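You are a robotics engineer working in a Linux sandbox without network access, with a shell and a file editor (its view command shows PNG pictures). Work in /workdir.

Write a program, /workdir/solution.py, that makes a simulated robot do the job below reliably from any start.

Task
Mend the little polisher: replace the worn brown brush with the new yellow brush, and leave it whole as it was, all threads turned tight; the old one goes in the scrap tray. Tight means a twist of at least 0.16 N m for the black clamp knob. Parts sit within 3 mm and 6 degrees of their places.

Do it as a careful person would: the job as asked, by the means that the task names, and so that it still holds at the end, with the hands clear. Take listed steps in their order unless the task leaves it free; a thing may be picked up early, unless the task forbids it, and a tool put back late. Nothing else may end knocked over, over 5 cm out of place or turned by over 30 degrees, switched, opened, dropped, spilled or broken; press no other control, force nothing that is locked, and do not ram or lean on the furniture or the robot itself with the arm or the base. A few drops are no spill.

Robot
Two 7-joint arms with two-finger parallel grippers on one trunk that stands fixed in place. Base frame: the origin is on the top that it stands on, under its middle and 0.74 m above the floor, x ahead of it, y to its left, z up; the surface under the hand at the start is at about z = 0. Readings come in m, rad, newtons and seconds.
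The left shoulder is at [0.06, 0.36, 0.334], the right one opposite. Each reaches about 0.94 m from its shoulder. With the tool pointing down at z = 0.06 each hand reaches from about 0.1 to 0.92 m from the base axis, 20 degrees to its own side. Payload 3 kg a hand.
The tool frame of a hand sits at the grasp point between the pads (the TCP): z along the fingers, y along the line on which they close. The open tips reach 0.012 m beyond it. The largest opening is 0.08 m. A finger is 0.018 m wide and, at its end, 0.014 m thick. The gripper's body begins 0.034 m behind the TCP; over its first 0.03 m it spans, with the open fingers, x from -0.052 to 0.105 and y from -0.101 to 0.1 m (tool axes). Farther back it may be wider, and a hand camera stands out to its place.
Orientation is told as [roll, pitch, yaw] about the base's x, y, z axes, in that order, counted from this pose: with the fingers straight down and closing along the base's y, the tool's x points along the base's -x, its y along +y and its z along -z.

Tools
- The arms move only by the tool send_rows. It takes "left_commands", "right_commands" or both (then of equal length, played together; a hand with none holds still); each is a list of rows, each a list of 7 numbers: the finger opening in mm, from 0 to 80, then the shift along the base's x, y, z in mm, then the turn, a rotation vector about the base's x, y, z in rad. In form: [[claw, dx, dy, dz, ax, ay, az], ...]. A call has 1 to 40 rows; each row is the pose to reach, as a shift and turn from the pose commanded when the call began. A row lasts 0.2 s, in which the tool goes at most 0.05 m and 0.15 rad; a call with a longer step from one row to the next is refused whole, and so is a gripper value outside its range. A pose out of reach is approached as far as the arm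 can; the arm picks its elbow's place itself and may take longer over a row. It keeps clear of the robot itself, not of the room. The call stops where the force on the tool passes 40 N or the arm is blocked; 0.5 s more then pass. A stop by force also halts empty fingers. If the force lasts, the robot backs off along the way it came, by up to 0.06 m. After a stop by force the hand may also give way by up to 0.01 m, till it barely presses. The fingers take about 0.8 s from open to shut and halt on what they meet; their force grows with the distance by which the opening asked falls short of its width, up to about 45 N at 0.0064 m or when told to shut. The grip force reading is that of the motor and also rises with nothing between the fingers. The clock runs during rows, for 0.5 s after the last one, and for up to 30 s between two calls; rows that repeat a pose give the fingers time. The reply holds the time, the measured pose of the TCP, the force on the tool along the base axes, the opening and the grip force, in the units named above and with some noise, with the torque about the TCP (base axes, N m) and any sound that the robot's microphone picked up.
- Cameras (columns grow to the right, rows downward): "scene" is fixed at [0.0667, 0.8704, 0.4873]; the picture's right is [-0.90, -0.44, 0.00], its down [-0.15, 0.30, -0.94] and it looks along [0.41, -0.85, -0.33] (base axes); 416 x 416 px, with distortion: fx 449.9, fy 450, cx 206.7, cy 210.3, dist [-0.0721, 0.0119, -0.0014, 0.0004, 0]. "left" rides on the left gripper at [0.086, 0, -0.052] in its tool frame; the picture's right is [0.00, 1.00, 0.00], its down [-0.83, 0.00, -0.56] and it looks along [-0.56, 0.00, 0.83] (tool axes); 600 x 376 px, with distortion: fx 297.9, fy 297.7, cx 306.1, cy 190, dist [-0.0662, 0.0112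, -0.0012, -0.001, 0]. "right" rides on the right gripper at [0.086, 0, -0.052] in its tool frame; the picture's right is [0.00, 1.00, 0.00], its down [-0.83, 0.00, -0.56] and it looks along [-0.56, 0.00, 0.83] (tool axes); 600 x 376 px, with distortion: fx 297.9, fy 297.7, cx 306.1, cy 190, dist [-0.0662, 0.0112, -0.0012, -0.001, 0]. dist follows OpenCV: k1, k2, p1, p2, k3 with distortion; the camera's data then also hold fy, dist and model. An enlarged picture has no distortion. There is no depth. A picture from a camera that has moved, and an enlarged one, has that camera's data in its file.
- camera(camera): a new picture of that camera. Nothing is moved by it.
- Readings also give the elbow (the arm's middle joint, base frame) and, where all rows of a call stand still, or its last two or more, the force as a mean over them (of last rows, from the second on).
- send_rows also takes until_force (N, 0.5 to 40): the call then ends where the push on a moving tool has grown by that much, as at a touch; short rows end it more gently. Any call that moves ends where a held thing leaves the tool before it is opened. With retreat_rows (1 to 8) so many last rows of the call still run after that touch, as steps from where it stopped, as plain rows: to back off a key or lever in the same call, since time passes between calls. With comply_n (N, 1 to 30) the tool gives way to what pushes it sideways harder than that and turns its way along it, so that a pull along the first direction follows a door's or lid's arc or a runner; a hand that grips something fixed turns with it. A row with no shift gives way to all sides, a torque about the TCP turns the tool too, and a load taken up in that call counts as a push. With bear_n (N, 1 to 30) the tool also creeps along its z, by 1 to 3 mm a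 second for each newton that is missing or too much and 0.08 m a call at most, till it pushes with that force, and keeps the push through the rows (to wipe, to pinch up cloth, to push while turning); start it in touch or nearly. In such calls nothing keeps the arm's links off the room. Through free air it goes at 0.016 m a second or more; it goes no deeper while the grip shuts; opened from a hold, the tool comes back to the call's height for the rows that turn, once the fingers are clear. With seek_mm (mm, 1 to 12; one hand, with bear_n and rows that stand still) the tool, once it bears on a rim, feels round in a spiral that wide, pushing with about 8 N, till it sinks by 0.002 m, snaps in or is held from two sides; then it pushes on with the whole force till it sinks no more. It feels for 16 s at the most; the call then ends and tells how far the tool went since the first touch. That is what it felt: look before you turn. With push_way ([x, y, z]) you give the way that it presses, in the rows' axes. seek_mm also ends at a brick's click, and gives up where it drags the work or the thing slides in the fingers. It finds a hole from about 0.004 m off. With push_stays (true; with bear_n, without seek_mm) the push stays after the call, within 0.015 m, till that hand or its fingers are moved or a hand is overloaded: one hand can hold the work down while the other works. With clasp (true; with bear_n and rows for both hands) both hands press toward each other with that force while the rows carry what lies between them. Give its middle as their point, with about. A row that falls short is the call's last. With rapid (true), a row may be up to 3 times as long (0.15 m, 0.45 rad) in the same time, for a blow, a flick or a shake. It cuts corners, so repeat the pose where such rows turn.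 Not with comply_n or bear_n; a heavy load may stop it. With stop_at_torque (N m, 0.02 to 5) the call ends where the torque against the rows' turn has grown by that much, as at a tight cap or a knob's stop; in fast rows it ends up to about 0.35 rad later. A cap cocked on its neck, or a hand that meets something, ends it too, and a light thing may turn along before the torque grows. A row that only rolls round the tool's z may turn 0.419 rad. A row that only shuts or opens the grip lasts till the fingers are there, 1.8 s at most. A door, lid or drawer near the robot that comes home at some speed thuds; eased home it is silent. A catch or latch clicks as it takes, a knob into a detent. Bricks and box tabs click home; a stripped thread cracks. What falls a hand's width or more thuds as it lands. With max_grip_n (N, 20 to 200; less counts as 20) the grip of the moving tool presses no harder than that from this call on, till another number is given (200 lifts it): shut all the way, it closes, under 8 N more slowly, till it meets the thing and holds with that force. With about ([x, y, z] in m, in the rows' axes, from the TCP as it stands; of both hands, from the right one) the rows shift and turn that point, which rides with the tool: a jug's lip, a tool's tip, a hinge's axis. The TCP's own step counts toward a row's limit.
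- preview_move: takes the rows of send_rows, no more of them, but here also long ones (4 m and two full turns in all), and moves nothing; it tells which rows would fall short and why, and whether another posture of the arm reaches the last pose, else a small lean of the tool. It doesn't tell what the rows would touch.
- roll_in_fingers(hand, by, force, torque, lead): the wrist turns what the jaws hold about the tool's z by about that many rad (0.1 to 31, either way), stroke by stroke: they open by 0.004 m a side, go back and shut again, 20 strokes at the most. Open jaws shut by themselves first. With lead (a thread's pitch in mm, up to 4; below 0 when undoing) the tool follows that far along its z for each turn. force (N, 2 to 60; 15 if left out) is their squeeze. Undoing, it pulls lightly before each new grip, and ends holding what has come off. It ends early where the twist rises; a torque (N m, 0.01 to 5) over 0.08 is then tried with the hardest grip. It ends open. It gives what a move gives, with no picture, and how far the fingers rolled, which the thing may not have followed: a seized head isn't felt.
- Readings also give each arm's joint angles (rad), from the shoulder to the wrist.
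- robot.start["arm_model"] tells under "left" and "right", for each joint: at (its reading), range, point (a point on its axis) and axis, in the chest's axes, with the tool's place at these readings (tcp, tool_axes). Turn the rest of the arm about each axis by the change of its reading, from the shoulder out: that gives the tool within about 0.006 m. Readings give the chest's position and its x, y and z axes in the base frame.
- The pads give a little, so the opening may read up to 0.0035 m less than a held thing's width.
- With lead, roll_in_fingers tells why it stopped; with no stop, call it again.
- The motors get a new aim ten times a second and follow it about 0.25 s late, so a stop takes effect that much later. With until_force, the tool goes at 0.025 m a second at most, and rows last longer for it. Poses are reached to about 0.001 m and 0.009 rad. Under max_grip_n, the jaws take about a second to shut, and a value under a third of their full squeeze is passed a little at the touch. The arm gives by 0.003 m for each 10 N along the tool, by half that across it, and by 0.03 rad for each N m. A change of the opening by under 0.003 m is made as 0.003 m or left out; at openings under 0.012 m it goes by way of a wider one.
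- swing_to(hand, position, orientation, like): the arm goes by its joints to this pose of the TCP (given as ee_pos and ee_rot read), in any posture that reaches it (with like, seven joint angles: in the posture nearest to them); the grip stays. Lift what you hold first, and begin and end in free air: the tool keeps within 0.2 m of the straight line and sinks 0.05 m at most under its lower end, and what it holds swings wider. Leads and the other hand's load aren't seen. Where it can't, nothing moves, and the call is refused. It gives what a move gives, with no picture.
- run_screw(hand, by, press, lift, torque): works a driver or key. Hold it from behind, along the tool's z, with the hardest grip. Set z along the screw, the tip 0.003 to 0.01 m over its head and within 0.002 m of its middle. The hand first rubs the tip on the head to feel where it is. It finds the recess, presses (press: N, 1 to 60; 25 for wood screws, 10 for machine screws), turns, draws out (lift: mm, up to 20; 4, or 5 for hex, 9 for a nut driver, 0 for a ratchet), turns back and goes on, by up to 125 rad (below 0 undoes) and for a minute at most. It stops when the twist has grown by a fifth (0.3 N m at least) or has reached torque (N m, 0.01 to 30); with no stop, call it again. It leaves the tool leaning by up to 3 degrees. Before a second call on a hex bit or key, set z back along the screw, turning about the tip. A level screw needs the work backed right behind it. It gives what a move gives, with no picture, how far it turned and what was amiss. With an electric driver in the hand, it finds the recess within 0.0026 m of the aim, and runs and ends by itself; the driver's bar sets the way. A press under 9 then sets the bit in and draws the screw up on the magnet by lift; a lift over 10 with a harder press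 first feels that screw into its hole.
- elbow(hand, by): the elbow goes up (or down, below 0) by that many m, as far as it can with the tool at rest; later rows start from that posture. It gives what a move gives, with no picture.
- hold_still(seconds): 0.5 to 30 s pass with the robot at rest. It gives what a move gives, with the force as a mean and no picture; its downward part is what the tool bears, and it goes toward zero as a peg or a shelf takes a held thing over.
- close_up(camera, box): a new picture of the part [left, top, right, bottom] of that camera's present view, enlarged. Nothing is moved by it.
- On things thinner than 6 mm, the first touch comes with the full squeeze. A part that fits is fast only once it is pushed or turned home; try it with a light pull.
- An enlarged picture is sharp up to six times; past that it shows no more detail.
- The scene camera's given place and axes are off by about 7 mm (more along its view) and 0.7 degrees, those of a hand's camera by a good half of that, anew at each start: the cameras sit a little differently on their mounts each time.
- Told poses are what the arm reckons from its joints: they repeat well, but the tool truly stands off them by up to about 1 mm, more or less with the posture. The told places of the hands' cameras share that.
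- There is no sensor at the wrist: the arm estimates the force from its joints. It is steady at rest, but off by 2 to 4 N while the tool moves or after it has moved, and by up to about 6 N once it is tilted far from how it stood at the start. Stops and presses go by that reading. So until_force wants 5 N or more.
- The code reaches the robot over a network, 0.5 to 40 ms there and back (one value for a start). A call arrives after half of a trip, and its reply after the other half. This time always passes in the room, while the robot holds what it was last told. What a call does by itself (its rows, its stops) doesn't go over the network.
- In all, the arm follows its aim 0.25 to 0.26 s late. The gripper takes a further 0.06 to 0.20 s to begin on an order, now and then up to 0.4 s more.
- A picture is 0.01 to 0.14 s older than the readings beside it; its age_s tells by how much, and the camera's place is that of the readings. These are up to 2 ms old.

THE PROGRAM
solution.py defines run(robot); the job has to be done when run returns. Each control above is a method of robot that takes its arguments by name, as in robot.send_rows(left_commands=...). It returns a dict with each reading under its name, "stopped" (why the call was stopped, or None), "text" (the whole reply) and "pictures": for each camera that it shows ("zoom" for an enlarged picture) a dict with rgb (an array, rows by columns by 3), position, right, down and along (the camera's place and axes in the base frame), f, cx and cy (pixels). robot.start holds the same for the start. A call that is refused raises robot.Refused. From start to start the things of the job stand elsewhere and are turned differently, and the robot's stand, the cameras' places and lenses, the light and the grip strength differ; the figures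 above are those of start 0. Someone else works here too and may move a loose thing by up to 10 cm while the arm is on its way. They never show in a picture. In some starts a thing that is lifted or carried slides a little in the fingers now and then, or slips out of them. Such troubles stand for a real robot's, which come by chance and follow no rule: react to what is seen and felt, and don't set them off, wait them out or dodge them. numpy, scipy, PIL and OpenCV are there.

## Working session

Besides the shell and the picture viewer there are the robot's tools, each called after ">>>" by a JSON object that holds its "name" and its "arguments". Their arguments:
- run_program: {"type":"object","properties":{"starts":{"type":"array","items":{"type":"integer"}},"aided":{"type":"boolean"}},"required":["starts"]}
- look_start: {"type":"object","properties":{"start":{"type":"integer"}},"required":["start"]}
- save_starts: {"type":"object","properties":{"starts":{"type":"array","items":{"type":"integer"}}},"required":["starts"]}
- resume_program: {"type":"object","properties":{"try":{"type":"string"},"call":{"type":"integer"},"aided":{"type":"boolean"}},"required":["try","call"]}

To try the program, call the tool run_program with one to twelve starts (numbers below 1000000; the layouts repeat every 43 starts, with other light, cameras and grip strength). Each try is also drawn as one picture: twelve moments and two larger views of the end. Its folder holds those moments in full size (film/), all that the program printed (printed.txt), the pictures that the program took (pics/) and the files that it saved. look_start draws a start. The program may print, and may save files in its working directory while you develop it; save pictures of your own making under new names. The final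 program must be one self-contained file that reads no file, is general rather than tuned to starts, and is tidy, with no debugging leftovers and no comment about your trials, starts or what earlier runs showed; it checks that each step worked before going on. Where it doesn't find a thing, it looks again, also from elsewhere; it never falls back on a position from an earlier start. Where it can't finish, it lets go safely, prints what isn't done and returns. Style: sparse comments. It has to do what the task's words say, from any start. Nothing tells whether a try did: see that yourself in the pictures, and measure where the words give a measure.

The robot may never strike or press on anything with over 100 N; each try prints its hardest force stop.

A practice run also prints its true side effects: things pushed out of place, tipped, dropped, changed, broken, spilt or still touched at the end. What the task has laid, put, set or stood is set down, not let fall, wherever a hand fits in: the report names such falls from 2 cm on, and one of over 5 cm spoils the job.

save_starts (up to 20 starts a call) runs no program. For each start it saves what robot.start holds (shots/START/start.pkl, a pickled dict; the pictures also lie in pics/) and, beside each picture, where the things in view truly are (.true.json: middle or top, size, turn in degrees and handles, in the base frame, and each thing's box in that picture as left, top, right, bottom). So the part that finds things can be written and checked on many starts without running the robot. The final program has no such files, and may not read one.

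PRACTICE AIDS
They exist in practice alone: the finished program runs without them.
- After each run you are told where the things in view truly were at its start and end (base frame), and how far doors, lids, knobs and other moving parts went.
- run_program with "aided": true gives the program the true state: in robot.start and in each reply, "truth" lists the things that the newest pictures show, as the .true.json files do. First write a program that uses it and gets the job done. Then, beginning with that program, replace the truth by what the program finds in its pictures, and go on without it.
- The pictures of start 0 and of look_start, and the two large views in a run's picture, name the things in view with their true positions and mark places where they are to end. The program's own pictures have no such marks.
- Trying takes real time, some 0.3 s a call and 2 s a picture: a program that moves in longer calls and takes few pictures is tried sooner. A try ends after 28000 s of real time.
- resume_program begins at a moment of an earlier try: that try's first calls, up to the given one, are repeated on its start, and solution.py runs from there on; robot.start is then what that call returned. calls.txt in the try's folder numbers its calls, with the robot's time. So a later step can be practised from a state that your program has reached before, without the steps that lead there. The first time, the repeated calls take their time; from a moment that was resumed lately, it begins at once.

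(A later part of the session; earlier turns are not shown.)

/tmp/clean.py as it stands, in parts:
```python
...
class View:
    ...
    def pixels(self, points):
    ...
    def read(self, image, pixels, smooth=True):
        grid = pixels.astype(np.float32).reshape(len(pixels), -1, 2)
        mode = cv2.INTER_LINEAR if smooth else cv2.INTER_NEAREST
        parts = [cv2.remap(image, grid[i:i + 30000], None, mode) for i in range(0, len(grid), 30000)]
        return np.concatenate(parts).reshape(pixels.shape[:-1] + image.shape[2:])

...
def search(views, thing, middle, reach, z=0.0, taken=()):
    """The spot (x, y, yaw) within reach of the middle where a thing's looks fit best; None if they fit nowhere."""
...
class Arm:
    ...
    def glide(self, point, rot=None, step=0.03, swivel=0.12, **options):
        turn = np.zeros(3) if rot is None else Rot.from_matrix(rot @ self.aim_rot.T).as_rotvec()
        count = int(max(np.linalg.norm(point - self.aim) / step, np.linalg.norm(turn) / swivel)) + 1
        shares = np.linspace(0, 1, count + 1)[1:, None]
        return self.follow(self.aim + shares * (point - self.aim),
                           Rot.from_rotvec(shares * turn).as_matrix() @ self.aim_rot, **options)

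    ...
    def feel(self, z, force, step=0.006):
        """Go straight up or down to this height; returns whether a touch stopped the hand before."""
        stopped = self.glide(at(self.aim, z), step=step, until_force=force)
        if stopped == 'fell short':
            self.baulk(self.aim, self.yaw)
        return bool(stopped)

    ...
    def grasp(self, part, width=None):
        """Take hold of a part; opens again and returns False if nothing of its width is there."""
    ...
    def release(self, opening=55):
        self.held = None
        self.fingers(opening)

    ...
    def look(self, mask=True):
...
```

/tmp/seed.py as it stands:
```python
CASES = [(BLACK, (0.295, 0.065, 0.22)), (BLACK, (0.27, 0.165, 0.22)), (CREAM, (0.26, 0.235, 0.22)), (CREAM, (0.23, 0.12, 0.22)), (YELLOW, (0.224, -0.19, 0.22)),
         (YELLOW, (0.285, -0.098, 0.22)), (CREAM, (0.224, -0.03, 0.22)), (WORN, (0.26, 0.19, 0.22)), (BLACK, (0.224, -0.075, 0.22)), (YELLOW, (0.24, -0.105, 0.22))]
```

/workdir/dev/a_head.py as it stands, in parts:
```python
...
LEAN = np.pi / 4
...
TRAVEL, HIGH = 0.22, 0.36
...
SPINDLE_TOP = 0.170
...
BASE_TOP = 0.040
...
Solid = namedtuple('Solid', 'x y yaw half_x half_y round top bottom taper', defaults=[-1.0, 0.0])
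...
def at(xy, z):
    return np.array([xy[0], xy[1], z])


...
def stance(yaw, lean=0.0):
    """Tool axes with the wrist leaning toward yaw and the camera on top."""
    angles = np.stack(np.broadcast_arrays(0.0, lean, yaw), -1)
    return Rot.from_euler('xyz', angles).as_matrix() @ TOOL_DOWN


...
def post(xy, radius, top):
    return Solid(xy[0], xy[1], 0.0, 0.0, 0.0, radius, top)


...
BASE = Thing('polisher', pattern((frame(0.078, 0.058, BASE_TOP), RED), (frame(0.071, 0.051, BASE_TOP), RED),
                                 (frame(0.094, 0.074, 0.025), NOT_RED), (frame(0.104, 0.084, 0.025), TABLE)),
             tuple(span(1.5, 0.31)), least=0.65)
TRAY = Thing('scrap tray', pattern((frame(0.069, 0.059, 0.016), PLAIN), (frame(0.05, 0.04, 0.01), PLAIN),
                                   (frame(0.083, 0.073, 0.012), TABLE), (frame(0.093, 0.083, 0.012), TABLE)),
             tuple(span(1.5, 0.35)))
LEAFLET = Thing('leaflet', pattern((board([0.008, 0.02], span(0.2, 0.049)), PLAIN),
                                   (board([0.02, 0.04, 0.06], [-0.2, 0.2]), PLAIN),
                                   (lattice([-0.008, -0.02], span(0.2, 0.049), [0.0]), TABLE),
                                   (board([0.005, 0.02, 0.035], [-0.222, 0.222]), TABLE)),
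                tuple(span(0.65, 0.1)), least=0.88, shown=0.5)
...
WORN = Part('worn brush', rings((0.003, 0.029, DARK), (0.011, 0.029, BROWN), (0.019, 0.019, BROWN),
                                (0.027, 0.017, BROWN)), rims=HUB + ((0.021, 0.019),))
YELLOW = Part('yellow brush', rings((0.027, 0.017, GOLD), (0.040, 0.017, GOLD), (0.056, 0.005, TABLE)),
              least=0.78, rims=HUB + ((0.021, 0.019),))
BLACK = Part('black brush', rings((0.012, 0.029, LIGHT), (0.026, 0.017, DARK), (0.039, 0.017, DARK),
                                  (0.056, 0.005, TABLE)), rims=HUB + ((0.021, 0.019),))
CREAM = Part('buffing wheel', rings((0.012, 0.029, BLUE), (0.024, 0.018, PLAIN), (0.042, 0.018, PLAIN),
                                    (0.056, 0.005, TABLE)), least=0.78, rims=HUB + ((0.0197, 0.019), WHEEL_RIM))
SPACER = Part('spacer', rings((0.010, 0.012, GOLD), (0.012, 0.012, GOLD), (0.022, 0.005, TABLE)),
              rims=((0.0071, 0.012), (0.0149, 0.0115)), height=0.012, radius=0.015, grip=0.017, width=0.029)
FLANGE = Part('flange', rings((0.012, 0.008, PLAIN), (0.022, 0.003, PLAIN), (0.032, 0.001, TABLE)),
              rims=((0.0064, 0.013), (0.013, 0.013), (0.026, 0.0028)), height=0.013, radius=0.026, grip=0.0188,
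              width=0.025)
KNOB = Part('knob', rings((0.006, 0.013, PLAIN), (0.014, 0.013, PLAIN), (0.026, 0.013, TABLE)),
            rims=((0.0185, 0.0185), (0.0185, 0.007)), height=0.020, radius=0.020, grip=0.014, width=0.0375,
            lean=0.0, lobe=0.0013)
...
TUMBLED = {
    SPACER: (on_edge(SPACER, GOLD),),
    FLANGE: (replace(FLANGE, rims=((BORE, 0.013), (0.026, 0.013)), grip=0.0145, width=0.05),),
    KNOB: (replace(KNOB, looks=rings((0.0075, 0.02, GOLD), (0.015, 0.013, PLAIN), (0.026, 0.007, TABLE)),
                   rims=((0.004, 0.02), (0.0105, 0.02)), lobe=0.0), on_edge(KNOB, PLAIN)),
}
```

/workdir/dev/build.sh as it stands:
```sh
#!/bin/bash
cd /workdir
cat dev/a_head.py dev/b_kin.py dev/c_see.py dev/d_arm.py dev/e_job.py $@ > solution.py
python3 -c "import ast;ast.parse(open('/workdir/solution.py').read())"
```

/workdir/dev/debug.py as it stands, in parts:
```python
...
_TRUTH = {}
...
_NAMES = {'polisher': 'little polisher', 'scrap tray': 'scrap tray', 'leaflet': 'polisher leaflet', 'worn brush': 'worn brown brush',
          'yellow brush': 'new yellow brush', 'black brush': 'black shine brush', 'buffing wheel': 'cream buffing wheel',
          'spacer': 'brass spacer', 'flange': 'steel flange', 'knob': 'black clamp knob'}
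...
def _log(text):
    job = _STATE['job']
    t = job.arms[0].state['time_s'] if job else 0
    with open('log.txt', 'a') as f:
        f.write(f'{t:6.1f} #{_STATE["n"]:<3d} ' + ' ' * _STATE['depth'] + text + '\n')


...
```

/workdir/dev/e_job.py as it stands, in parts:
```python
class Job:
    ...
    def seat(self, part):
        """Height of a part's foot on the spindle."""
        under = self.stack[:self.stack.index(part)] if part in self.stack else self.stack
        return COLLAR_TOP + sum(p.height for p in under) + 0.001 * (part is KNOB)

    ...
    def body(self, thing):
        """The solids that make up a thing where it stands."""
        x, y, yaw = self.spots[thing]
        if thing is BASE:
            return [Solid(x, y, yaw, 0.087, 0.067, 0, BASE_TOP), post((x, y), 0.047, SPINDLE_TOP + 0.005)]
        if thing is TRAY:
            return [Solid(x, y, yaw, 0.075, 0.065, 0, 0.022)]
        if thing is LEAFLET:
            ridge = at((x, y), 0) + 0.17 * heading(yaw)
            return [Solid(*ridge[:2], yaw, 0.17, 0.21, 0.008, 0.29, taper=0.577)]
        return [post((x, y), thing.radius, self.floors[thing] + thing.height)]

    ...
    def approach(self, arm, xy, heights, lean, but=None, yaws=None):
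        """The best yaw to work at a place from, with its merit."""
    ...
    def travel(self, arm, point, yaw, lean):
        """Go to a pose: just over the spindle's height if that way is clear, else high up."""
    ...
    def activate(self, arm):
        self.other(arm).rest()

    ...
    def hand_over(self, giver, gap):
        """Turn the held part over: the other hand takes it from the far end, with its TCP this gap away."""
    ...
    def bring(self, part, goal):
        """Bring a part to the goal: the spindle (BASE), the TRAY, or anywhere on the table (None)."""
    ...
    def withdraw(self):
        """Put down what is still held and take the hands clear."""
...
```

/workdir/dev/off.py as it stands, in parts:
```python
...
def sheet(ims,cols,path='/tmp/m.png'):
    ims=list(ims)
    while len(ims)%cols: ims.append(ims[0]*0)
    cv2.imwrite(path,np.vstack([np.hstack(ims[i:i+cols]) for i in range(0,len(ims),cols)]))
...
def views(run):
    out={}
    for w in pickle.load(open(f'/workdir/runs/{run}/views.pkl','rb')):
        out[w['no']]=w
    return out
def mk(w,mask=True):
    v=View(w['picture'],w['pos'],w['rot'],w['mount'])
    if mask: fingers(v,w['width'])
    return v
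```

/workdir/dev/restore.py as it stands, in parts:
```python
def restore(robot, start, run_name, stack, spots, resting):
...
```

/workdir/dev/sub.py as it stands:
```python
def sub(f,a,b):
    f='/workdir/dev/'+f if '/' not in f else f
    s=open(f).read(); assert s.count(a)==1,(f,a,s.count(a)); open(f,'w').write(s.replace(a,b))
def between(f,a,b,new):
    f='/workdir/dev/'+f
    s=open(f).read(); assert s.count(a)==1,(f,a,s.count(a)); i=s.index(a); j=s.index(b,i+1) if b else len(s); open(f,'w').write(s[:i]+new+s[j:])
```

```bash
cd /workdir && grep "DROP\|LANDED\|PARKED\|TROUBLE\|!! pick\|!! park\|hunt(\|measure_part\|grasp(.*False\|set_down ->" runs/026_start6/log.txt | cut -c1-170 | head -90
```

```text
 353.1 #10   measure_part(view2,black brush) -> None spot=[0.2985,0.3245,0.    ] err_mm=[-76.5  33.5] cpu 0.1
 359.5 #14   grasp(right,black brush,0.0300) -> False cpu 0.0
 359.5 #14  !! pick_up raised Again  line 1133
 362.2 #16  !! pick_up raised Again  line 1112
 372.7 #22   measure_part(view5,black brush) -> black brush spot=[0.374 ,0.2913,0.    ] err_mm=[-1.   0.3] cpu 0.1
 390.7 #32  DROP black brush from [0.295 0.065 0.22 ]
 392.8 #35  LANDED black brush [0.295, 0.065, 0.037] tilt 0 floor 0.02
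 395.8 #39   measure_part(view8,black brush) -> black brush spot=[0.2952,0.0648,0.    ] err_mm=[ 0.2 -0.2] cpu 0.1
 422.6 #53   set_down -> True
 422.6 #53  PARKED black brush [0.501, 0.1, 0.015] tilt 0
 425.8 #57   measure_part(view11,black brush) -> black brush spot=[0.5006,0.1002,0.    ] err_mm=[-0.4  0.2] cpu 0.1
 439.6 #65  DROP black brush from [0.27  0.165 0.22 ]
 441.5 #68  LANDED black brush [0.271, 0.171, 0.044] tilt 10 floor 0.02
 450.4 #74   measure_part(view14,black brush) -> black brush spot=[0.2715,0.1725,0.    ] err_mm=[0.5 1.5] cpu 0.1
 472.8 #87   set_down -> True
 472.8 #87  PARKED black brush [0.277, 0.299, 0.015] tilt 0
 480.2 #93   measure_part(view17,buffing wheel) -> buffing wheel spot=[0.0986,0.0979,0.    ] err_mm=[-0.4 -0.1] cpu 0.1
 495.9 #102 DROP buffing wheel from [0.26  0.235 0.22 ]
 497.9 #105 LANDED buffing wheel [0.259, 0.243, 0.04] tilt 5 floor 0.0
 509.8 #111 !! pick_up raised Again  line 618
 534.2 #121 !! pick_up raised Again  line 618
 544.8 #126  measure_part(view20,buffing wheel) -> None spot=[0.2598,0.2366,0.    ] err_mm=[ 0.8 -6.4] cpu 0.1
 567.0 #139  set_down -> True
 567.0 #139 PARKED buffing wheel [0.418, 0.324, 0.015] tilt 0
 582.6 #148  measure_part(view23,buffing wheel) -> buffing wheel spot=[0.418 ,0.3243,0.    ] err_mm=[0.  0.3] cpu 0.0
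 595.6 #156 DROP buffing wheel from [0.23 0.12 0.22]
 597.4 #159  hunt(right,buffing wheel,[0.23  ,0.1199,0.2198])
 609.6 #163 LANDED buffing wheel [0.226, 0.12, 0.044] tilt 13 floor 0.02
 621.3 #169 !! pick_up raised Again  line 618
 632.9 #173  hunt(right,buffing wheel,[0.2279,0.1199,0.    ])
 657.7 #186 !! pick_up raised Again  line 1112
 664.0 #190  measure_part(view32,buffing wheel) -> buffing wheel spot=[0.2297,0.1219,0.    ] err_mm=[3.7 1.9] cpu 0.1
 685.3 #203  set_down -> True
 685.3 #203 PARKED buffing wheel [0.093, 0.18, 0.015] tilt 0
 716.0 #215 !! pick_up raised Again  line 618
 719.8 #217 !! pick_up raised Again  line 1112
 724.1 #221  measure_part(view36,yellow brush) -> yellow brush spot=[ 0.1958,-0.3217, 0.    ] err_mm=[-0.2 -0.7] cpu 0.0
 736.4 #229 DROP yellow brush from [ 0.224 -0.19   0.22 ]
 738.2 #232 LANDED yellow brush [0.235, -0.225, 0.035] tilt 28 floor 0.0
 759.2 #241  measure_part(view39,yellow brush) -> yellow brush spot=[ 0.2367,-0.2237, 0.    ] err_mm=[1.7 1.3] cpu 0.1
 765.7 #246  grasp(left,yellow brush,0.0300) -> False cpu 0.0
 765.7 #246 !! pick_up raised Again  line 1133
 778.1 #252 !! pick_up raised Again  line 1112
 798.8 #261  measure_part(view42,yellow brush) -> yellow brush spot=[ 0.2362,-0.2355, 0.    ] err_mm=[0.2 0.5] cpu 0.1
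 818.8 #273  set_down -> True
 818.8 #273 PARKED yellow brush [0.3, -0.276, 0.015] tilt 0
 822.3 #277  measure_part(view45,yellow brush) -> yellow brush spot=[ 0.3002,-0.276 , 0.    ] err_mm=[0.2 0. ] cpu 0.0
 837.6 #286 DROP yellow brush from [ 0.285 -0.098  0.22 ]
 839.6 #289  hunt(left,yellow brush,[ 0.2845,-0.0979, 0.2204])
 847.0 #292 LANDED yellow brush [0.349, -0.094, 0.015] tilt 180 floor 0.0
 858.5 #298  measure_part(view49,yellow brush) -> yellow brush spot=[ 0.3511,-0.0957, 0.    ] err_mm=[ 2.1 -1.7] cpu 0.1
 865.0 #303  grasp(left,yellow brush,0.0300) -> False cpu 0.0
 865.0 #303 !! pick_up raised Again  line 1133
 875.6 #308  measure_part(view51,yellow brush) -> yellow brush spot=[ 0.3515,-0.0932, 0.    ] err_mm=[1.5 0.8] cpu 0.1
 881.9 #313  grasp(left,yellow brush,0.0300) -> False cpu 0.0
 881.9 #313 !! pick_up raised Again  line 1133
 893.5 #318  measure_part(view53,yellow brush) -> yellow brush spot=[ 0.3514,-0.0979, 0.    ] err_mm=[ 1.4 -3.9] cpu 0.1
 899.8 #323  grasp(left,yellow brush,0.0300) -> False cpu 0.0
 899.8 #323 !! pick_up raised Again  line 1133
 909.7 #328  measure_part(view55,yellow brush) -> yellow brush spot=[ 0.3542,-0.0948, 0.    ] err_mm=[3.2 0.2] cpu 0.1
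 916.0 #333  grasp(left,yellow brush,0.0300) -> False cpu 0.0
 916.0 #333 !! pick_up raised Again  line 1133
 933.3 #341  measure_part(view57,yellow brush) -> yellow brush spot=[ 0.3518,-0.0921, 0.    ] err_mm=[0.8 2.9] cpu 0.0
 939.6 #346  grasp(right,yellow brush,0.0300) -> False cpu 0.0
 939.6 #346 !! pick_up raised Again  line 1133
 945.9 #350  measure_part(view59,yellow brush) -> yellow brush spot=[ 0.3533,-0.0926, 0.    ] err_mm=[2.3 1.4] cpu 0.1
 952.2 #355  grasp(right,yellow brush,0.0300) -> False cpu 0.0
 952.2 #355 !! pick_up raised Again  line 1133
 960.8 #360  measure_part(view61,yellow brush) -> yellow brush spot=[ 0.3535,-0.0949, 0.    ] err_mm=[ 1.5 -0.9] cpu 0.1
 967.1 #365  grasp(right,yellow brush,0.0300) -> False cpu 0.0
 967.1 #365 !! pick_up raised Again  line 1133
 972.6 #369  measure_part(view63,yellow brush) -> yellow brush spot=[ 0.3518,-0.0967, 0.    ] err_mm=[-0.2 -2.7] cpu 0.1
 978.9 #374  grasp(right,yellow brush,0.0300) -> False cpu 0.0
 978.9 #374 !! pick_up raised Again  line 1133
 978.9 #374 PARKED yellow brush [0.352, -0.095, 0.015] tilt 180
 987.0 #379  measure_part(view65,buffing wheel) -> buffing wheel spot=[0.0922,0.1804,0.    ] err_mm=[-0.8  0.4] cpu 0.1
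1002.4 #388 DROP buffing wheel from [ 0.224 -0.03   0.22 ]
1004.2 #391 LANDED buffing wheel [0.093, 0.18, 0.015] tilt 0 floor 0.02
1004.2 #391 TROUBLE buffing wheel (0.224, -0.03, 0.22) Trouble('neither arm can reach the buffing wheel')
1024.1 #400  measure_part(view68,worn brush) -> worn brush spot=[0.259 ,0.1393,0.    ] err_mm=[0.  0.3] cpu 0.1
1040.7 #409 DROP worn brush from [0.26 0.19 0.22]
1042.5 #412 LANDED worn brush [0.259, 0.139, 0.019] tilt 0 floor 0.004
1051.5 #417  measure_part(view71,worn brush) -> worn brush spot=[0.2436,0.1398,0.    ] err_mm=[-15.4   0.8] cpu 0.1
1075.9 #430  set_down -> True
1075.9 #430 PARKED worn brush [0.259, 0.139, 0.019] tilt 0
1083.1 #436  measure_part(view74,black brush) -> black brush spot=[0.2761,0.3004,0.    ] err_mm=[-0.9  0.4] cpu 0.1
1098.7 #445 DROP black brush from [ 0.224 -0.075  0.22 ]
1110.5 #451  grasp(right,black brush) -> False cpu 0.0
1115.8 #453  hunt(right,black brush,[ 0.2242,-0.075 , 0.2204])
1118.4 #455 LANDED black brush [0.277, 0.3, 0.015] tilt 0 floor 0.02
```

```bash
cd /workdir && grep -B7 "!! pick_up raised Again  line 618" runs/026_start6/log.txt | grep -v "  fit(\|!! travel\|!! baulk" | cut -c1-230; sed -n '/DROP buffing wheel from \[ 0.224 -0.03/,+6p' runs/026_start6/log.txt | cut -c1-200; sed -n '/DROP black brush from \[ 0.224 -0.075/,$p' runs/026_start6/log.txt | grep "DROP\|LANDED\|PARKED\|TROUBLE\|!! pick\|!! park\|hunt(\|measure_part\|grasp(.*False\|set_down ->\|find(" | cut -c1-180 | head -40
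```

```text
 497.9 #105 pick_up(right,buffing wheel,0.0000)
 497.9 #105  travel(right,[0.2615,0.2413,0.22  ],1.3975,0.0000)
 503.3 #108      [fell short right at [0.2616,0.2413,0.3439] yaw 1.39 wanted [0.2615,0.2413,0.22  ] rot 0.00 q [ 1.237, 0.253, 0.01 , 1.705,-0.002, 1.182,-0.145]]
 503.3 #108   vault(right,[0.2615,0.2413,0.22  ],1.3975,0.0000) -> fell short cpu 0.0
 509.8 #111    vault(right,[ 0.1242,-0.5914, 0.42  ],-1.3000,0.7854) -> None cpu 0.0
 509.8 #111 !! pick_up raised Again  line 618
--
 524.0 #115      [fell short right at [0.2773,0.2309,0.2255] yaw 0.92 wanted [0.2773,0.231 ,0.36  ] rot 0.00 q [ 0.365, 0.585, 0.976, 1.838,-0.553, 1.035, 0.642]]
 524.8 #116      [fell short right at [0.2772,0.231 ,0.2255] yaw 0.92 wanted [0.2497,0.1558,0.36  ] rot 0.00 q [ 0.365, 0.585, 0.976, 1.838,-0.553, 1.035, 0.642]]
 527.8 #118      [fell short right at [0.2619,0.2418,0.3597] yaw 0.95 wanted [0.2615,0.2413,0.22  ] rot 0.00 q [ 1.203, 0.248, 0.051, 1.672,-0.014, 1.222, 0.307]]
 527.8 #118   vault(right,[0.2615,0.2413,0.22  ],0.9475,0.0000) -> fell short cpu 0.0
 534.2 #121    vault(right,[ 0.1242,-0.5914, 0.42  ],-1.3000,0.7854) -> None cpu 0.0
 534.2 #121 !! pick_up raised Again  line 618
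--
 609.6 #163  travel(right,[0.2279,0.1199,0.22  ],1.2342,0.7854)
 610.5 #165      [swing_to right pos=[0.3294,0.1196,0.3801] F=[ 1.7,-1.1,-3.4] w=0.0553 stop=refused: it found no way there; nothing moved]
 615.5 #166      [fell short right at [0.2542,0.1225,0.3652] yaw 1.81 wanted [0.2279,0.1199,0.36  ] rot 0.58 q [ 0.812, 0.384, 0.634, 1.543,-0.483, 1.991,-0.36 ]]
 615.5 #166   vault(right,[0.2279,0.1199,0.22  ],1.2342,0.7854) -> fell short cpu 0.0
 621.3 #169    vault(right,[ 0.1242,-0.5914, 0.42  ],-1.3000,0.7854) -> None cpu 0.0
 621.3 #169 !! pick_up raised Again  line 618
--
 692.4 #206  travel(left,[ 0.226,-0.398, 0.22 ],0.5948,0.7854)
 693.2 #208      [swing_to left pos=[0.1245,0.5909,0.4197] F=[-1.3, 0.2,-0.6] w=0.0546 stop=refused: it found no way there; nothing moved]
 710.2 #212      [fell short left at [ 0.2371,-0.3919, 0.3601] yaw 0.60 wanted [ 0.226,-0.398, 0.36 ] rot 0.01 q [0.66 ,0.784,0.822,1.257,0.243,1.056,1.749]]
 710.2 #212   vault(left,[ 0.226,-0.398, 0.22 ],0.5948,0.7854) -> fell short cpu 0.1
 716.0 #215    vault(left,[0.1242,0.5912,0.42  ],1.3000,0.7854) -> None cpu 0.0
 716.0 #215 !! pick_up raised Again  line 618
1002.4 #388 DROP buffing wheel from [ 0.224 -0.03   0.22 ]
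1002.4 #388 recover(buffing wheel,right,[ 0.2236,-0.0303, 0.2192])
1004.2 #391  find(buffing wheel,(view66),[ 0.2236,-0.0303, 0.2192],(0.1300,0.1300)) -> True spot=[ 0.225 ,-0.0287, 0.    ] err_mm=[ 132.  -208.7] cpu 0.0
1004.2 #391 LANDED buffing wheel [0.093, 0.18, 0.015] tilt 0 floor 0.02
1004.2 #391 !! choose raised Trouble neither arm can reach the buffing wheel line 971
1004.2 #391 TROUBLE buffing wheel (0.224, -0.03, 0.22) Trouble('neither arm can reach the buffing wheel')
1004.2 #391 withdraw()
1098.7 #445 DROP black brush from [ 0.224 -0.075  0.22 ]
1110.5 #451  grasp(right,black brush) -> False cpu 0.0
1115.8 #453  find(black brush,(view75),[ 0.2242,-0.075 , 0.2204],(0.1300,0.1300)) -> False cpu 0.0
1115.8 #453  hunt(right,black brush,[ 0.2242,-0.075 , 0.2204])
1118.4 #455   find(black brush,(view76),[ 0.3242,-0.075 , 0.38  ],(0.3500,0.3500)) -> True spot=[0.2475,0.0482,0.    ] err_mm=[ -29.5 -251.8] cpu 0.1
1118.4 #455 LANDED black brush [0.277, 0.3, 0.015] tilt 0 floor 0.02
1121.2 #457  find(black brush,(view77),[0.2475,0.0482,0.    ],(0.1300,0.1300)) -> True spot=[0.2464,0.05  ,0.    ] err_mm=[ -30.6 -250. ] cpu 0.0
1123.0 #459  measure_part(view78,black brush) -> black brush spot=[0.2468,0.0506,0.    ] err_mm=[ -30.2 -249.4] cpu 0.1
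1129.7 #464  grasp(right,black brush,0.0300) -> False cpu 0.0
1129.7 #464 !! pick_up raised Again  line 1133
1133.2 #466  find(black brush,(view79),[0.2468,0.0506,0.    ],(0.1300,0.1300)) -> True spot=[0.2344,0.0373,0.    ] err_mm=[ -42.6 -262.7] cpu 0.0
1133.2 #466 !! pick_up raised Again  line 1112
1134.5 #468  find(black brush,(view80),[0.2344,0.0373,0.    ],(0.1300,0.1300)) -> True spot=[0.2337,0.0368,0.    ] err_mm=[ -43.3 -263.2] cpu 0.0
1136.3 #470  measure_part(view81,black brush) -> None spot=[0.2337,0.0368,0.    ] err_mm=[ -43.3 -263.2] cpu 0.1
1159.1 #483   find(black brush,(view82),[ 0.3  ,-0.275, 0.   ],(0.1300,0.1300)) -> True spot=[ 0.2971,-0.2825, 0.    ] err_mm=[  20.1 -582.5] cpu 0.0
1159.1 #483  set_down -> True
1159.1 #483 PARKED black brush [0.277, 0.3, 0.015] tilt 0
1161.8 #485  find(yellow brush,(view83),[ 0.3518,-0.0967, 0.    ],(0.1300,0.1300)) -> True spot=[ 0.3531,-0.0935, 0.    ] err_mm=[1.1 1.5] cpu 0.0
1163.8 #487  measure_part(view84,yellow brush) -> yellow brush spot=[ 0.354 ,-0.0937, 0.    ] err_mm=[2.  1.3] cpu 0.1
1170.1 #492  grasp(right,yellow brush,0.0300) -> False cpu 0.0
1170.1 #492 !! pick_up raised Again  line 1133
1174.6 #494  find(yellow brush,(view85),[ 0.354 ,-0.0937, 0.    ],(0.1300,0.1300)) -> True spot=[ 0.352 ,-0.0928, 0.    ] err_mm=[-0.   2.2] cpu 0.0
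1176.6 #496  measure_part(view86,yellow brush) -> yellow brush spot=[ 0.3528,-0.0924, 0.    ] err_mm=[0.8 2.6] cpu 0.1
1182.9 #501  grasp(right,yellow brush,0.0300) -> False cpu 0.0
1182.9 #501 !! pick_up raised Again  line 1133
1191.6 #504  find(yellow brush,(view87),[ 0.3528,-0.0924, 0.    ],(0.1300,0.1300)) -> True spot=[ 0.353 ,-0.0956, 0.    ] err_mm=[ 1.  -1.6] cpu 0.0
1191.6 #504  find(buffing wheel,(view87),[ 0.225 ,-0.0287, 0.    ],(0.1200,0.1200)) -> False spot=[ 0.225 ,-0.0287, 0.    ] err_mm=[7.  3.3] cpu 0.0
1193.5 #506  measure_part(view88,yellow brush) -> yellow brush spot=[ 0.3532,-0.0957, 0.    ] err_mm=[ 1.2 -1.7] cpu 0.1
1199.9 #511  grasp(right,yellow brush,0.0300) -> False cpu 0.0
1199.9 #511 !! pick_up raised Again  line 1133
1218.8 #518  find(yellow brush,(view89),[ 0.3532,-0.0957, 0.    ],(0.1300,0.1300)) -> True spot=[ 0.3529,-0.0951, 0.    ] err_mm=[ 0.9 -0.1] cpu 0.0
1218.8 #518  find(buffing wheel,(view89),[ 0.225 ,-0.0287, 0.    ],(0.1200,0.1200)) -> False spot=[ 0.225 ,-0.0287, 0.    ] err_mm=[7.  3.3] cpu 0.0
1220.8 #520  measure_part(view90,yellow brush) -> yellow brush spot=[ 0.3547,-0.0964, 0.    ] err_mm=[ 2.7 -1.4] cpu 0.1
1227.6 #525  grasp(left,yellow brush,0.0300) -> False cpu 0.0
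1227.6 #525 !! pick_up raised Again  line 1133
1236.8 #528  find(yellow brush,(view91),[ 0.3547,-0.0964, 0.    ],(0.1300,0.1300)) -> True spot=[ 0.353 ,-0.0939, 0.    ] err_mm=[1.  2.1] cpu 0.0
1238.7 #530  measure_part(view92,yellow brush) -> yellow brush spot=[ 0.3539,-0.0937, 0.    ] err_mm=[1.9 2.3] cpu 0.1
1245.1 #535  grasp(left,yellow brush,0.0300) -> False cpu 0.0
1245.1 #535 !! pick_up raised Again  line 1133
1257.0 #541 DROP yellow brush from [ 0.24  -0.105  0.22 ]
```

```bash
cd /workdir && cat > /tmp/a.py <<'E'
exec(open('/workdir/dev/off.py').read())
V=views('026_start6')
sheet([V[n]['picture']['rgb'][:,:,::-1] for n in (39,49,66,76,80,max(V))],2)
E
python3 /tmp/a.py
```

```text
(no output)
```

View /tmp/m.png

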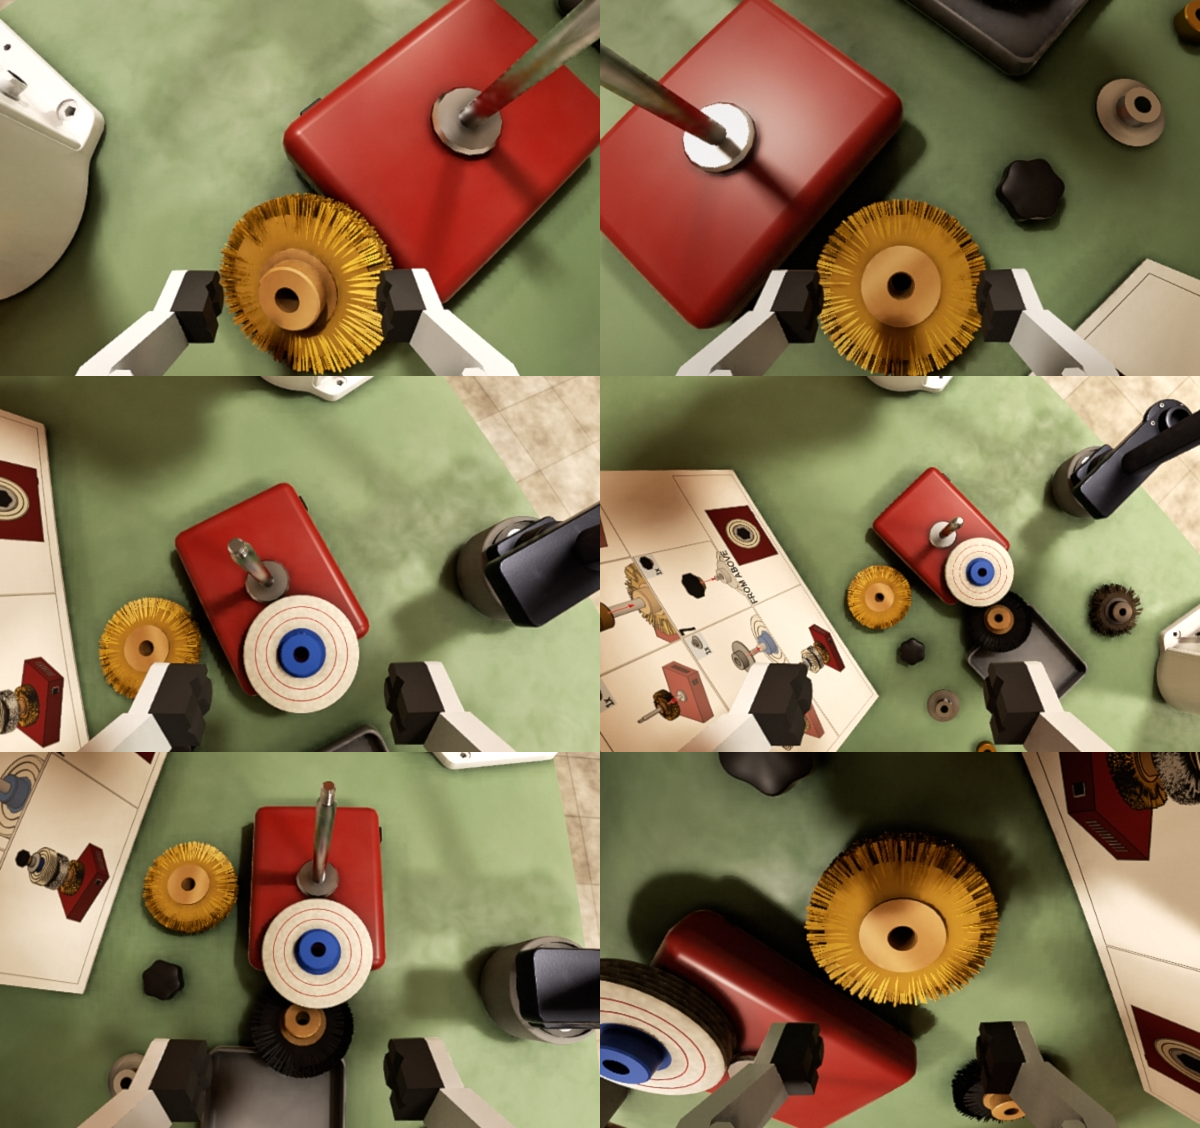

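```bash
cd /workdir && python3 - <<'E'
exec(open('/workdir/dev/sub.py').read())
sub('e_job.py',"            return [Solid(x, y, yaw, 0.087, 0.067, 0, BASE_TOP), post((x, y), 0.047, SPINDLE_TOP + 0.005)]\n",
"""            return [Solid(x, y, yaw, 0.087, 0.067, 0, BASE_TOP), post((x, y), 0.01, SPINDLE_TOP + 0.005),
                    post((x, y), 0.047 if self.stack else 0.02, self.seat(None))]
""")
E
sed -n 1,66p dev/x2.py | cut -c1-200
```

```text
def _run(robot):
    job = restore(robot, 6, '018_start6', [], {BASE: (0.224, -0.098, -1.55), TRAY: (0.26, 0.135, 1.57), LEAFLET: (0.424, -0.19, -0.17),
        YELLOW: (0.196, -0.321, 0), SPACER: (0.4, 0.2, 0), BLACK: (0.299, 0.324, 0), CREAM: (0.099, 0.098, 0), FLANGE: (0.4, 0.099, 0),
        KNOB: (0.374, 0, 0), WORN: (0.259, 0.138, 0)}, ('right',))
    A, B = job.arms

    def views(arm, xy, yaw):
        for z in (0.22, 0.09):
            job.travel(arm, at(xy, z), yaw, LEAN) if z > 0.2 else arm.glide(at(xy, z), settle=1)
            arm.look()

    def flip(part, A, B, grip_a, grip_b, width_a, width_b, place):
        xy = job.spots[part]
        yaw = job.approach(A, xy, (grip_a, TRAVEL), 0.0, but=part)[1]
        A.release(75)
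        job.travel(A, at(xy, 0.05), yaw, 0.0)
        A.feel(grip_a, 8)
        A.fingers(width_a - 9)
        print('A holds', A.width, A.pos)
        meet = np.array([0.36, 0, 0.36])
        print(A.follow(*A.route(meet, A.side * np.pi / 2, np.pi / 2, 0.36)), A.pos, A.reading('joint angles'))
        B.release(62)
        gap = part.height - 2 * 0.0 - (part.height - grip_a) - (part.height - grip_b)
        gap = grip_a + grip_b - part.height
        goal = meet + gap * B.side * np.array([0, 1, 0])
        rot = stance(B.side * np.pi / 2, np.pi / 2) @ Rot.from_euler('z', B.side * np.pi / 2).as_matrix()
        before = goal + 0.1 * B.side * np.array([0, 1, 0])
        print(B.follow(*B.route(before, B.side * np.pi / 2, np.pi / 2, 0.36)), B.pos, B.reading('joint angles'))
        print(B.glide(before, rot, swivel=0.3, settle=1), B.reading('joint angles'))
        B.look()
        print('in', B.glide(goal, step=0.01, until_force=8), B.pos - goal, B.reading('joint angles'))
        B.fingers(width_b - 9)
        print('B holds', B.width, B.reading('wrist_force'), A.reading('wrist_force'))
        B.look()
        A.release(75)
        print(A.glide(meet + 0.1 * A.side * np.array([0, 1, 0])), B.width)
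        job.rest(A)
        B.glide(B.aim, stance(B.side * np.pi / 2, np.pi / 2), swivel=0.3)
        yaw = job.approach(B, place, (grip_b, TRAVEL), 0.0, but=part)[1]
        job.travel(B, at(place, grip_b + 0.03), yaw, 0.0)
        B.feel(grip_b - 0.005, 5, step=0.003)
        print('down', B.pos)
        B.release(70)
        job.spots[part] = at(place, 0)
        views(B, place, job.approach(B, place, (0.09, TRAVEL), LEAN, but=part)[1])
        tell(part.name)

    # the spacer on its edge
    xy = job.spots[SPACER]
    job.travel(A, at(xy, 0.06), 0.0, -0.3)
    A.feel(0.0155, 8)
    A.fingers(20)
    print('spacer', A.width, A.pos)
    A.glide(at(xy, 0.06))
    A.glide(at(xy, 0.06), stance(0, 1.15))
    A.feel(0.02, 5, step=0.003)
    print('low', A.pos)
    A.release()
    A.glide(at(xy, 0.1))
    views(A, xy, 0.0)
    tell('spacer')
    flip(KNOB, A, B, 0.014, 0.014, 37.5, 37.5, (0.34, -0.3))
    job.rest(B)
    flip(FLANGE, A, B, 0.0165, 0.0145, 25, 52, (0.35, -0.42))
```

```bash
cd /workdir && cat > dev/x5.py <<'E'


def _run(robot):
    job = restore(robot, 6, '018_start6', [], {BASE: (0.224, -0.098, -1.55), TRAY: (0.26, 0.135, 1.57), LEAFLET: (0.424, -0.19, -0.17),
        YELLOW: (0.226, -0.398, 0), SPACER: (0.4, 0.2, 0), BLACK: (0.299, 0.324, 0), CREAM: (0.099, 0.098, 0), FLANGE: (0.4, 0.099, 0),
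        KNOB: (0.374, 0, 0), WORN: (0.259, 0.138, 0)}, ('right',))
    A, B = job.arms

    def say(tag, part):
        t = _TRUTH.get(_NAMES[part.name])
        _log(f'{tag} {part.name} {t["centre"]} tilt {t["tilt"]}')

    def edge(part, z, low):
        job.activate(A)
        xy = job.spots[part]
        A.release()
        job.travel(A, at(xy, 0.06), 0.0, -0.3)
        A.feel(z, 8)
        A.grasp(part)
        A.glide(at(xy, 0.08))
        xy = np.array([0.42, 0.2])
        A.glide(at(xy, 0.08), stance(0, 1.15))
        A.feel(low, 5, step=0.003)
        A.release(60)
        A.glide(at(xy, 0.1))
        A.glide(at(xy, 0.22), stance(0, LEAN))
        job.spots[part] = at(xy, 0)
        A.look()
        say('MADE', part)

    def flip(part, place):
        job.activate(A)
        xy = job.spots[part]
        A.release()
        job.travel(A, at(xy, 0.06), job.approach(A, xy, (0.014, TRAVEL), 0.0, but=part)[1], 0.0)
        A.feel(part.grip, 8)
        A.grasp(part)
        A.glide(at(xy, 0.06))
        del job.spots[part], job.floors[part]
        lie = TUMBLED[part][0]
        w = part.width
        part.width = lie.width
        job.hand_over(A, lie.grip + part.grip - part.height)
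        part.width = w
        job.activate(B)
        job.travel(B, at(place, 0.05), job.approach(B, place, (0.014, TRAVEL), 0.0)[1], 0.0)
        B.feel(lie.grip - 0.004, 5, step=0.003)
        B.release(72)
        B.glide(at(place, 0.22))
        job.spots[part], job.floors[part] = at(place, 0), 0.0
        B.look()
        say('MADE', part)

    job.bring(YELLOW, BASE)
    edge(SPACER, 0.0155, 0.02)
    job.bring(SPACER, BASE)
    job.bring(BLACK, BASE)
    job.bring(CREAM, BASE)
    flip(FLANGE, (0.3, -0.33))
    job.bring(FLANGE, BASE)
    if EDGE:
        edge(KNOB, 0.0145, 0.022)
    else:
        flip(KNOB, (0.3, -0.33))
    job.bring(KNOB, BASE)
    job.withdraw()
E
echo "EDGE = True" > /tmp/seed.py; dev/build.sh dev/debug.py dev/restore.py /tmp/seed.py dev/x5.py
```

```text
(no output)
```

>>> {"name": "resume_program", "arguments": {"try": "018_start6", "call": 193, "aided": true}}

```text
start 6: the program ran to its end; ended at 622 s after 148 calls; force stops 0; side effects: sp flange is still touched; picture: runs/027_start6/film.png
truly, at the start (base frame, m): little polisher middle [0.224, -0.098, 0.085], turned -89.0 degrees; new yellow brush middle [0.196, -0.321, 0.015], turned 80.0 degrees; black shine brush middle [0.224, -0.098, 0.102], turned -89.0 degrees; cream buffing wheel middle [0.224, -0.098, 0.131], turned -89.0 degrees; steel flange middle [0.224, -0.098, 0.152], turned -89.0 degrees; black clamp knob middle [0.224, -0.098, 0.169], turned -89.0 degrees; worn brown brush middle [0.224, -0.098, 0.061], turned -89.0 degrees; scrap tray top [0.26, 0.135, 0.004], turned -90.0 degrees; polisher leaflet middle [0.519, -0.207, 0.133], turned -100.0 degrees
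truly, at the end (base frame, m): little polisher middle [0.224, -0.098, 0.085], turned -89.0 degrees; new yellow brush middle [0.224, -0.099, 0.061], turned 151.0 degrees; black shine brush middle [0.225, -0.099, 0.102], turned -87.0 degrees; cream buffing wheel middle [0.224, -0.098, 0.131], turned -110.0 degrees; steel flange middle [0.123, -0.586, 0.416], turned 84.0 degrees; black clamp knob middle [0.374, 0.0, 0.01], turned -105.0 degrees; worn brown brush middle [0.259, 0.138, 0.019], turned -161.0 degrees; scrap tray top [0.26, 0.135, 0.004], turned -90.0 degrees
y", line 1576, in _run
    flip(FLANGE, (0.3, -0.33))
    ~~~~^^^^^^^^^^^^^^^^^^^^^^
  File "solution.py", line 1563, in flip
    job.travel(B, at(place, 0.05), job.approach(B, place, (0.014, TRAVEL), 0.0)[1], 0.0)
    ~~~~~~~~~~^^^^^^^^^^^^^^^^^^^^^^^^^^^^^^^^^^^^^^^^^^^^^^^^^^^^^^^^^^^^^^^^^^^^^^^^^^
  File "solution.py", line 1390, in inner
    out = fn(*a, **k)
  File "solution.py", line 948, in travel
    arm.baulk(point, yaw)
    ~~~~~~~~~^^^^^^^^^^^^
  File "solution.py", line 1390, in inner
    out = fn(*a, **k)
  File "solution.py", line 618, in baulk
    raise Again
<run_path>.Again

calls 148 pics 26 time 622.2 cpu 7
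```

```bash
cd /workdir && sed -n '/MADE spacer/,/bring(black/p' runs/027_start6/log.txt | grep -v "  fit(" | cut -c1-190 | head -40; echo ...; sed -n '/hand_over/,$p' runs/027_start6/log.txt | head -16 | cut -c1-230; tail -12 runs/027_start6/q.txt | cut -c1-200
```

```text
 427.0 #49  MADE spacer [0.432, 0.224, 0.006] tilt 180
 427.0 #49  bring(spacer,polisher)
 427.0 #49   choose(spacer,polisher) -> (left,0.7854,polisher) cpu 0.1
 427.0 #49   pick_up(left,spacer,0.7854)
 428.2 #50    travel(left,[0.42,0.2 ,0.22],0.9320,0.7854)
 431.6 #52    find(spacer,(view11),[0.42,0.2 ,0.  ],(0.1300,0.1300)) -> True spot=[0.4321,0.2237,0.    ] err_mm=[ 0.1 -0.3] cpu 0.0
 431.6 #52    find(worn brush,(view11),[0.259,0.138,0.   ],(0.1200,0.1200)) -> True spot=[0.2798,0.1412,0.    ] err_mm=[20.8  3.2] cpu 0.0
 431.6 #52   !! pick_up raised Again  line 1113
 431.6 #52   choose(spacer,polisher) -> (left,0.7854,polisher) cpu 0.1
 431.6 #52   pick_up(left,spacer,0.7854)
 431.6 #52    travel(left,[0.4321,0.2237,0.22  ],-1.1009,0.7854)
 438.4 #55    find(spacer,(view12),[0.4321,0.2237,0.    ],(0.1300,0.1300)) -> True spot=[0.4321,0.2239,0.    ] err_mm=[ 0.1 -0.1] cpu 0.0
 440.4 #57    measure_part(view13,spacer) -> spacer spot=[0.4319,0.2241,0.    ] err_mm=[-0.1  0.1] cpu 0.0
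 444.6 #60    grasp(left,spacer,0.0290) -> True cpu 0.0
 445.9 #61   pick_up -> True
 445.9 #61   put_on(left,spacer)
 445.9 #61    reach_spindle(left,spacer)
 445.9 #61     lookout(left,[ 0.2241,-0.0986, 0.075 ],0.0280,0.4229,0.7854)
 445.9 #62      travel(left,[ 0.2788,-0.074 , 0.22  ],0.4229,0.7854)
 452.9 #65     lookout -> view15
 452.9 #65     measure_spindle(view15) -> True spot=[ 0.2247,-0.0986,-1.55  ] err_mm=[ 0.7 -0.6] cpu 0.2
 452.9 #65    reach_spindle -> 0.4229
 454.4 #67    in_fingers(left) -> -0.0005 cpu 0.2
 461.4 #70      [send_rows left pos=[ 0.225 ,-0.0987, 0.0924] F=[-0.6,-1.5, 1. ] w=0.0284 stop=stopped in row 5 (left hand): the force on the tool changed by as much]
 466.9 #72  bring(black brush,polisher)
...
 566.8 #124 hand_over(left,0.0203)
 598.5 #134  grasp(right,flange) -> True cpu 0.0
 609.2 #141 vault(left,[0.1242,0.5912,0.42  ],1.3000,0.7854) -> None cpu 0.0
 609.2 #141 travel(right,[ 0.3 ,-0.33, 0.05],0.1248,0.0000)
 615.4 #144     [fell short right at [ 0.3002,-0.3297, 0.2231] yaw 0.12 wanted [ 0.3 ,-0.33, 0.05] rot 0.00 q [-0.763,-1.485, 1.056, 3.033, 1.051, 1.539,-0.791]]
 615.4 #144  vault(right,[ 0.3 ,-0.33, 0.05],0.1248,0.0000) -> fell short cpu 0.1
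 622.2 #148   vault(right,[ 0.1242,-0.5914, 0.42  ],-1.3000,0.7854) -> None cpu 0.1
 622.2 #148  !! baulk raised Again  line 618
 622.2 #148 !! travel raised Again  line 618
 622.2 #148 Traceback (most recent call last):
  File "solution.py", line 1480, in run
    _run(robot)
    ~~~~^^^^^^^
  File "solution.py", line 1576, in _run
    flip(FLANGE, (0.3, -0.33))
    ~~~~^^^^^^^^^^^^^^^^^^^^^^
602.5 #137 send_ right [ 0.36 -0.1   0.36] yaw 1.67 q [-0.67 -0.73  0.83  2.91  1.96  1.92 -0.72] elbow [-0.04 -0.21  0.61] plan [-0.01 -0.38  0.65] off 0.18
604.3 #138 send_ right [ 0.36 -0.1   0.36] yaw -1.57 q [-0.54 -0.64  0.71  2.9   1.9   1.81  0.82] elbow [-0.03 -0.24  0.62] plan [-0.01 -0.38  0.65] off 0.14
605.0 #139 send_ left [0.36 0.1  0.36] yaw 1.57 q [-0.41 -0.59  0.59  2.9   1.86  1.73  0.79] elbow [-0.03  0.27  0.64] plan [-0.01  0.38  0.65] off 0.11
608.2 #140 swing left [0.12 0.59 0.42] yaw 1.30 q [-1.32 -0.46  0.02  2.31  0.    2.08 -0.01] elbow [0.04 0.29 0.65] plan [0.04 0.29 0.65] off 0.00
609.2 #141 send_ left [0.12 0.59 0.42] yaw 1.30 q [-1.32 -0.46  0.02  2.31  0.    2.08 -0.01] elbow [0.04 0.29 0.65] plan [0.04 0.29 0.65] off 0.00
609.9 #142 send_ right [ 0.36 -0.1   0.36] yaw -1.57 q [-0.54 -0.64  0.71  2.9   1.9   1.81  0.82] elbow [-0.03 -0.24  0.62] plan [-0.01 -0.38  0.65] off 0.14
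613.2 #143 swing right [ 0.3  -0.33  0.36] yaw 0.12 q [ 0.12 -1.07  0.    2.83  0.    1.38 -0.  ] elbow [-0.18 -0.39  0.56] plan [-0.18 -0.39  0.56] off 0.00
615.4 #144 send_ right [ 0.3  -0.33  0.22] yaw 0.12 q [-0.76 -1.48  1.06  3.03  1.05  1.54 -0.79] elbow [-0.12 -0.09  0.4 ] plan [-0.15 -0.39  0.58] off 0.35
617.0 #145 send_ right [ 0.3  -0.33  0.36] yaw 0.12 q [-0.78 -1.35  0.62  2.78  0.6   1.66 -0.69] elbow [-0.12 -0.12  0.47] plan [-0.18 -0.39  0.56] off 0.29
618.6 #146 elbow right [ 0.3  -0.33  0.36] yaw 0.12 q [-0.08 -1.09  0.16  2.83  0.14  1.4  -0.15] elbow [-0.18 -0.33  0.55] plan [-0.18 -0.39  0.56] off 0.06
621.3 #147 swing right [ 0.12 -0.59  0.42] yaw -1.30 q [-1.32 -0.46  0.02  2.31  0.    2.08 -0.01] elbow [ 0.04 -0.29  0.65] plan [ 0.04 -0.3   0.65] off 0.00
622.2 #148 send_ right [ 0.12 -0.59  0.42] yaw -1.30 q [-1.32 -0.46  0.02  2.31  0.    2.08 -0.01] elbow [ 0.04 -0.29  0.65] plan [ 0.04 -0.29  0.65] off 0.00
```

```bash
cd /workdir && grep -h "find(worn brush" runs/02[1-7]*/log.txt | grep "0.1300" | sed 's/.*-> //' | cut -c1-80 | head -40; cat > /tmp/a.py <<'E'
exec(open('/workdir/dev/off.py').read())
import re,os
ims=[]
for f in sorted(glob.glob('/workdir/runs/02[1-4]*/log.txt')):
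    m=re.search(r'find\(worn brush,\(view(\d+)\),\[([^\]]*)\],\(0.1300',open(f).read())
    if not m or not os.path.exists(f.replace('log.txt','views.pkl')): continue
    w=views(f.split('/')[-2])[int(m[1])]; v=mk(w); c=np.array([float(x) for x in m[2].split(',')]); c[2]=0.02
    p=v.pixels(c).round().astype(int); im=w['picture']['rgb'][max(p[1]-90,0):p[1]+60,p[0]-90:p[0]+90,::-1]; im=cv2.resize(im,(240,200)); ims.append(im)
sheet(ims[:15],5)
E
python3 /tmp/a.py
```

```text
True spot=[ 0.2001,-0.5246, 0.    ] err_mm=[0.1 0.4] cpu 0.0
True spot=[ 0.1997,-0.5246, 0.    ] err_mm=[-0.3  0.4] cpu 0.0
True spot=[ 0.2785,-0.4464, 0.    ] err_mm=[3.5 3.6] cpu 0.0
True spot=[ 0.2796,-0.4493, 0.    ] err_mm=[4.6 0.7] cpu 0.0
True spot=[0.403,0.231,0.   ] err_mm=[ 0. -0.] cpu 0.0
True spot=[0.4029,0.2306,0.    ] err_mm=[-0.1 -0.4] cpu 0.0
True spot=[0.4031,0.2307,0.    ] err_mm=[0.1 0.7] cpu 0.0
True spot=[0.403 ,0.2307,0.    ] err_mm=[0.  0.7] cpu 0.0
True spot=[0.4002,0.2254,0.    ] err_mm=[0.2 0.4] cpu 0.0
True spot=[0.4002,0.2254,0.    ] err_mm=[0.2 0.4] cpu 0.0
True spot=[0.4005,0.1752,0.    ] err_mm=[0.5 0.2] cpu 0.0
True spot=[0.4006,0.1754,0.    ] err_mm=[0.6 0.4] cpu 0.0
True spot=[0.2838,0.1478,0.    ] err_mm=[ 0.8 -1.2] cpu 0.0
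True spot=[0.2831,0.1493,0.    ] err_mm=[0.1 0.3] cpu 0.0
True spot=[0.2912,0.1101,0.    ] err_mm=[  4.2 -15.9] cpu 0.0
True spot=[0.2895,0.1166,0.    ] err_mm=[ 2.5 -9.4] cpu 0.0
True spot=[0.2871,0.1352,0.    ] err_mm=[0.1 0.2] cpu 0.0
True spot=[0.2874,0.1352,0.    ] err_mm=[0.4 0.2] cpu 0.0
True spot=[0.2539,0.1338,0.    ] err_mm=[-0.1 -0.2] cpu 0.0
True spot=[0.2561,0.0357,0.    ] err_mm=[-0.9 -0.3] cpu 0.0
True spot=[0.2555,0.0356,0.    ] err_mm=[ 0.5 -0.4] cpu 0.0
True spot=[0.2564,0.1369,0.    ] err_mm=[-0.6 -0.1] cpu 0.0
True spot=[0.2073,0.1871,0.    ] err_mm=[0.3 0.1] cpu 0.0
True spot=[0.2593,0.2383,0.    ] err_mm=[-0.7  0.3] cpu 0.0
True spot=[0.2575,0.1358,0.    ] err_mm=[-0.5 -0.2] cpu 0.0
True spot=[0.2587,0.1397,0.    ] err_mm=[-0.3  0.7] cpu 0.0
True spot=[0.2442,0.1384,0.    ] err_mm=[-14.8  -0.6] cpu 0.0
True spot=[0.2433,0.1404,0.    ] err_mm=[-15.7   1.4] cpu 0.0
True spot=[0.1   ,0.1756,0.    ] err_mm=[-159.    36.6] cpu 0.0
```

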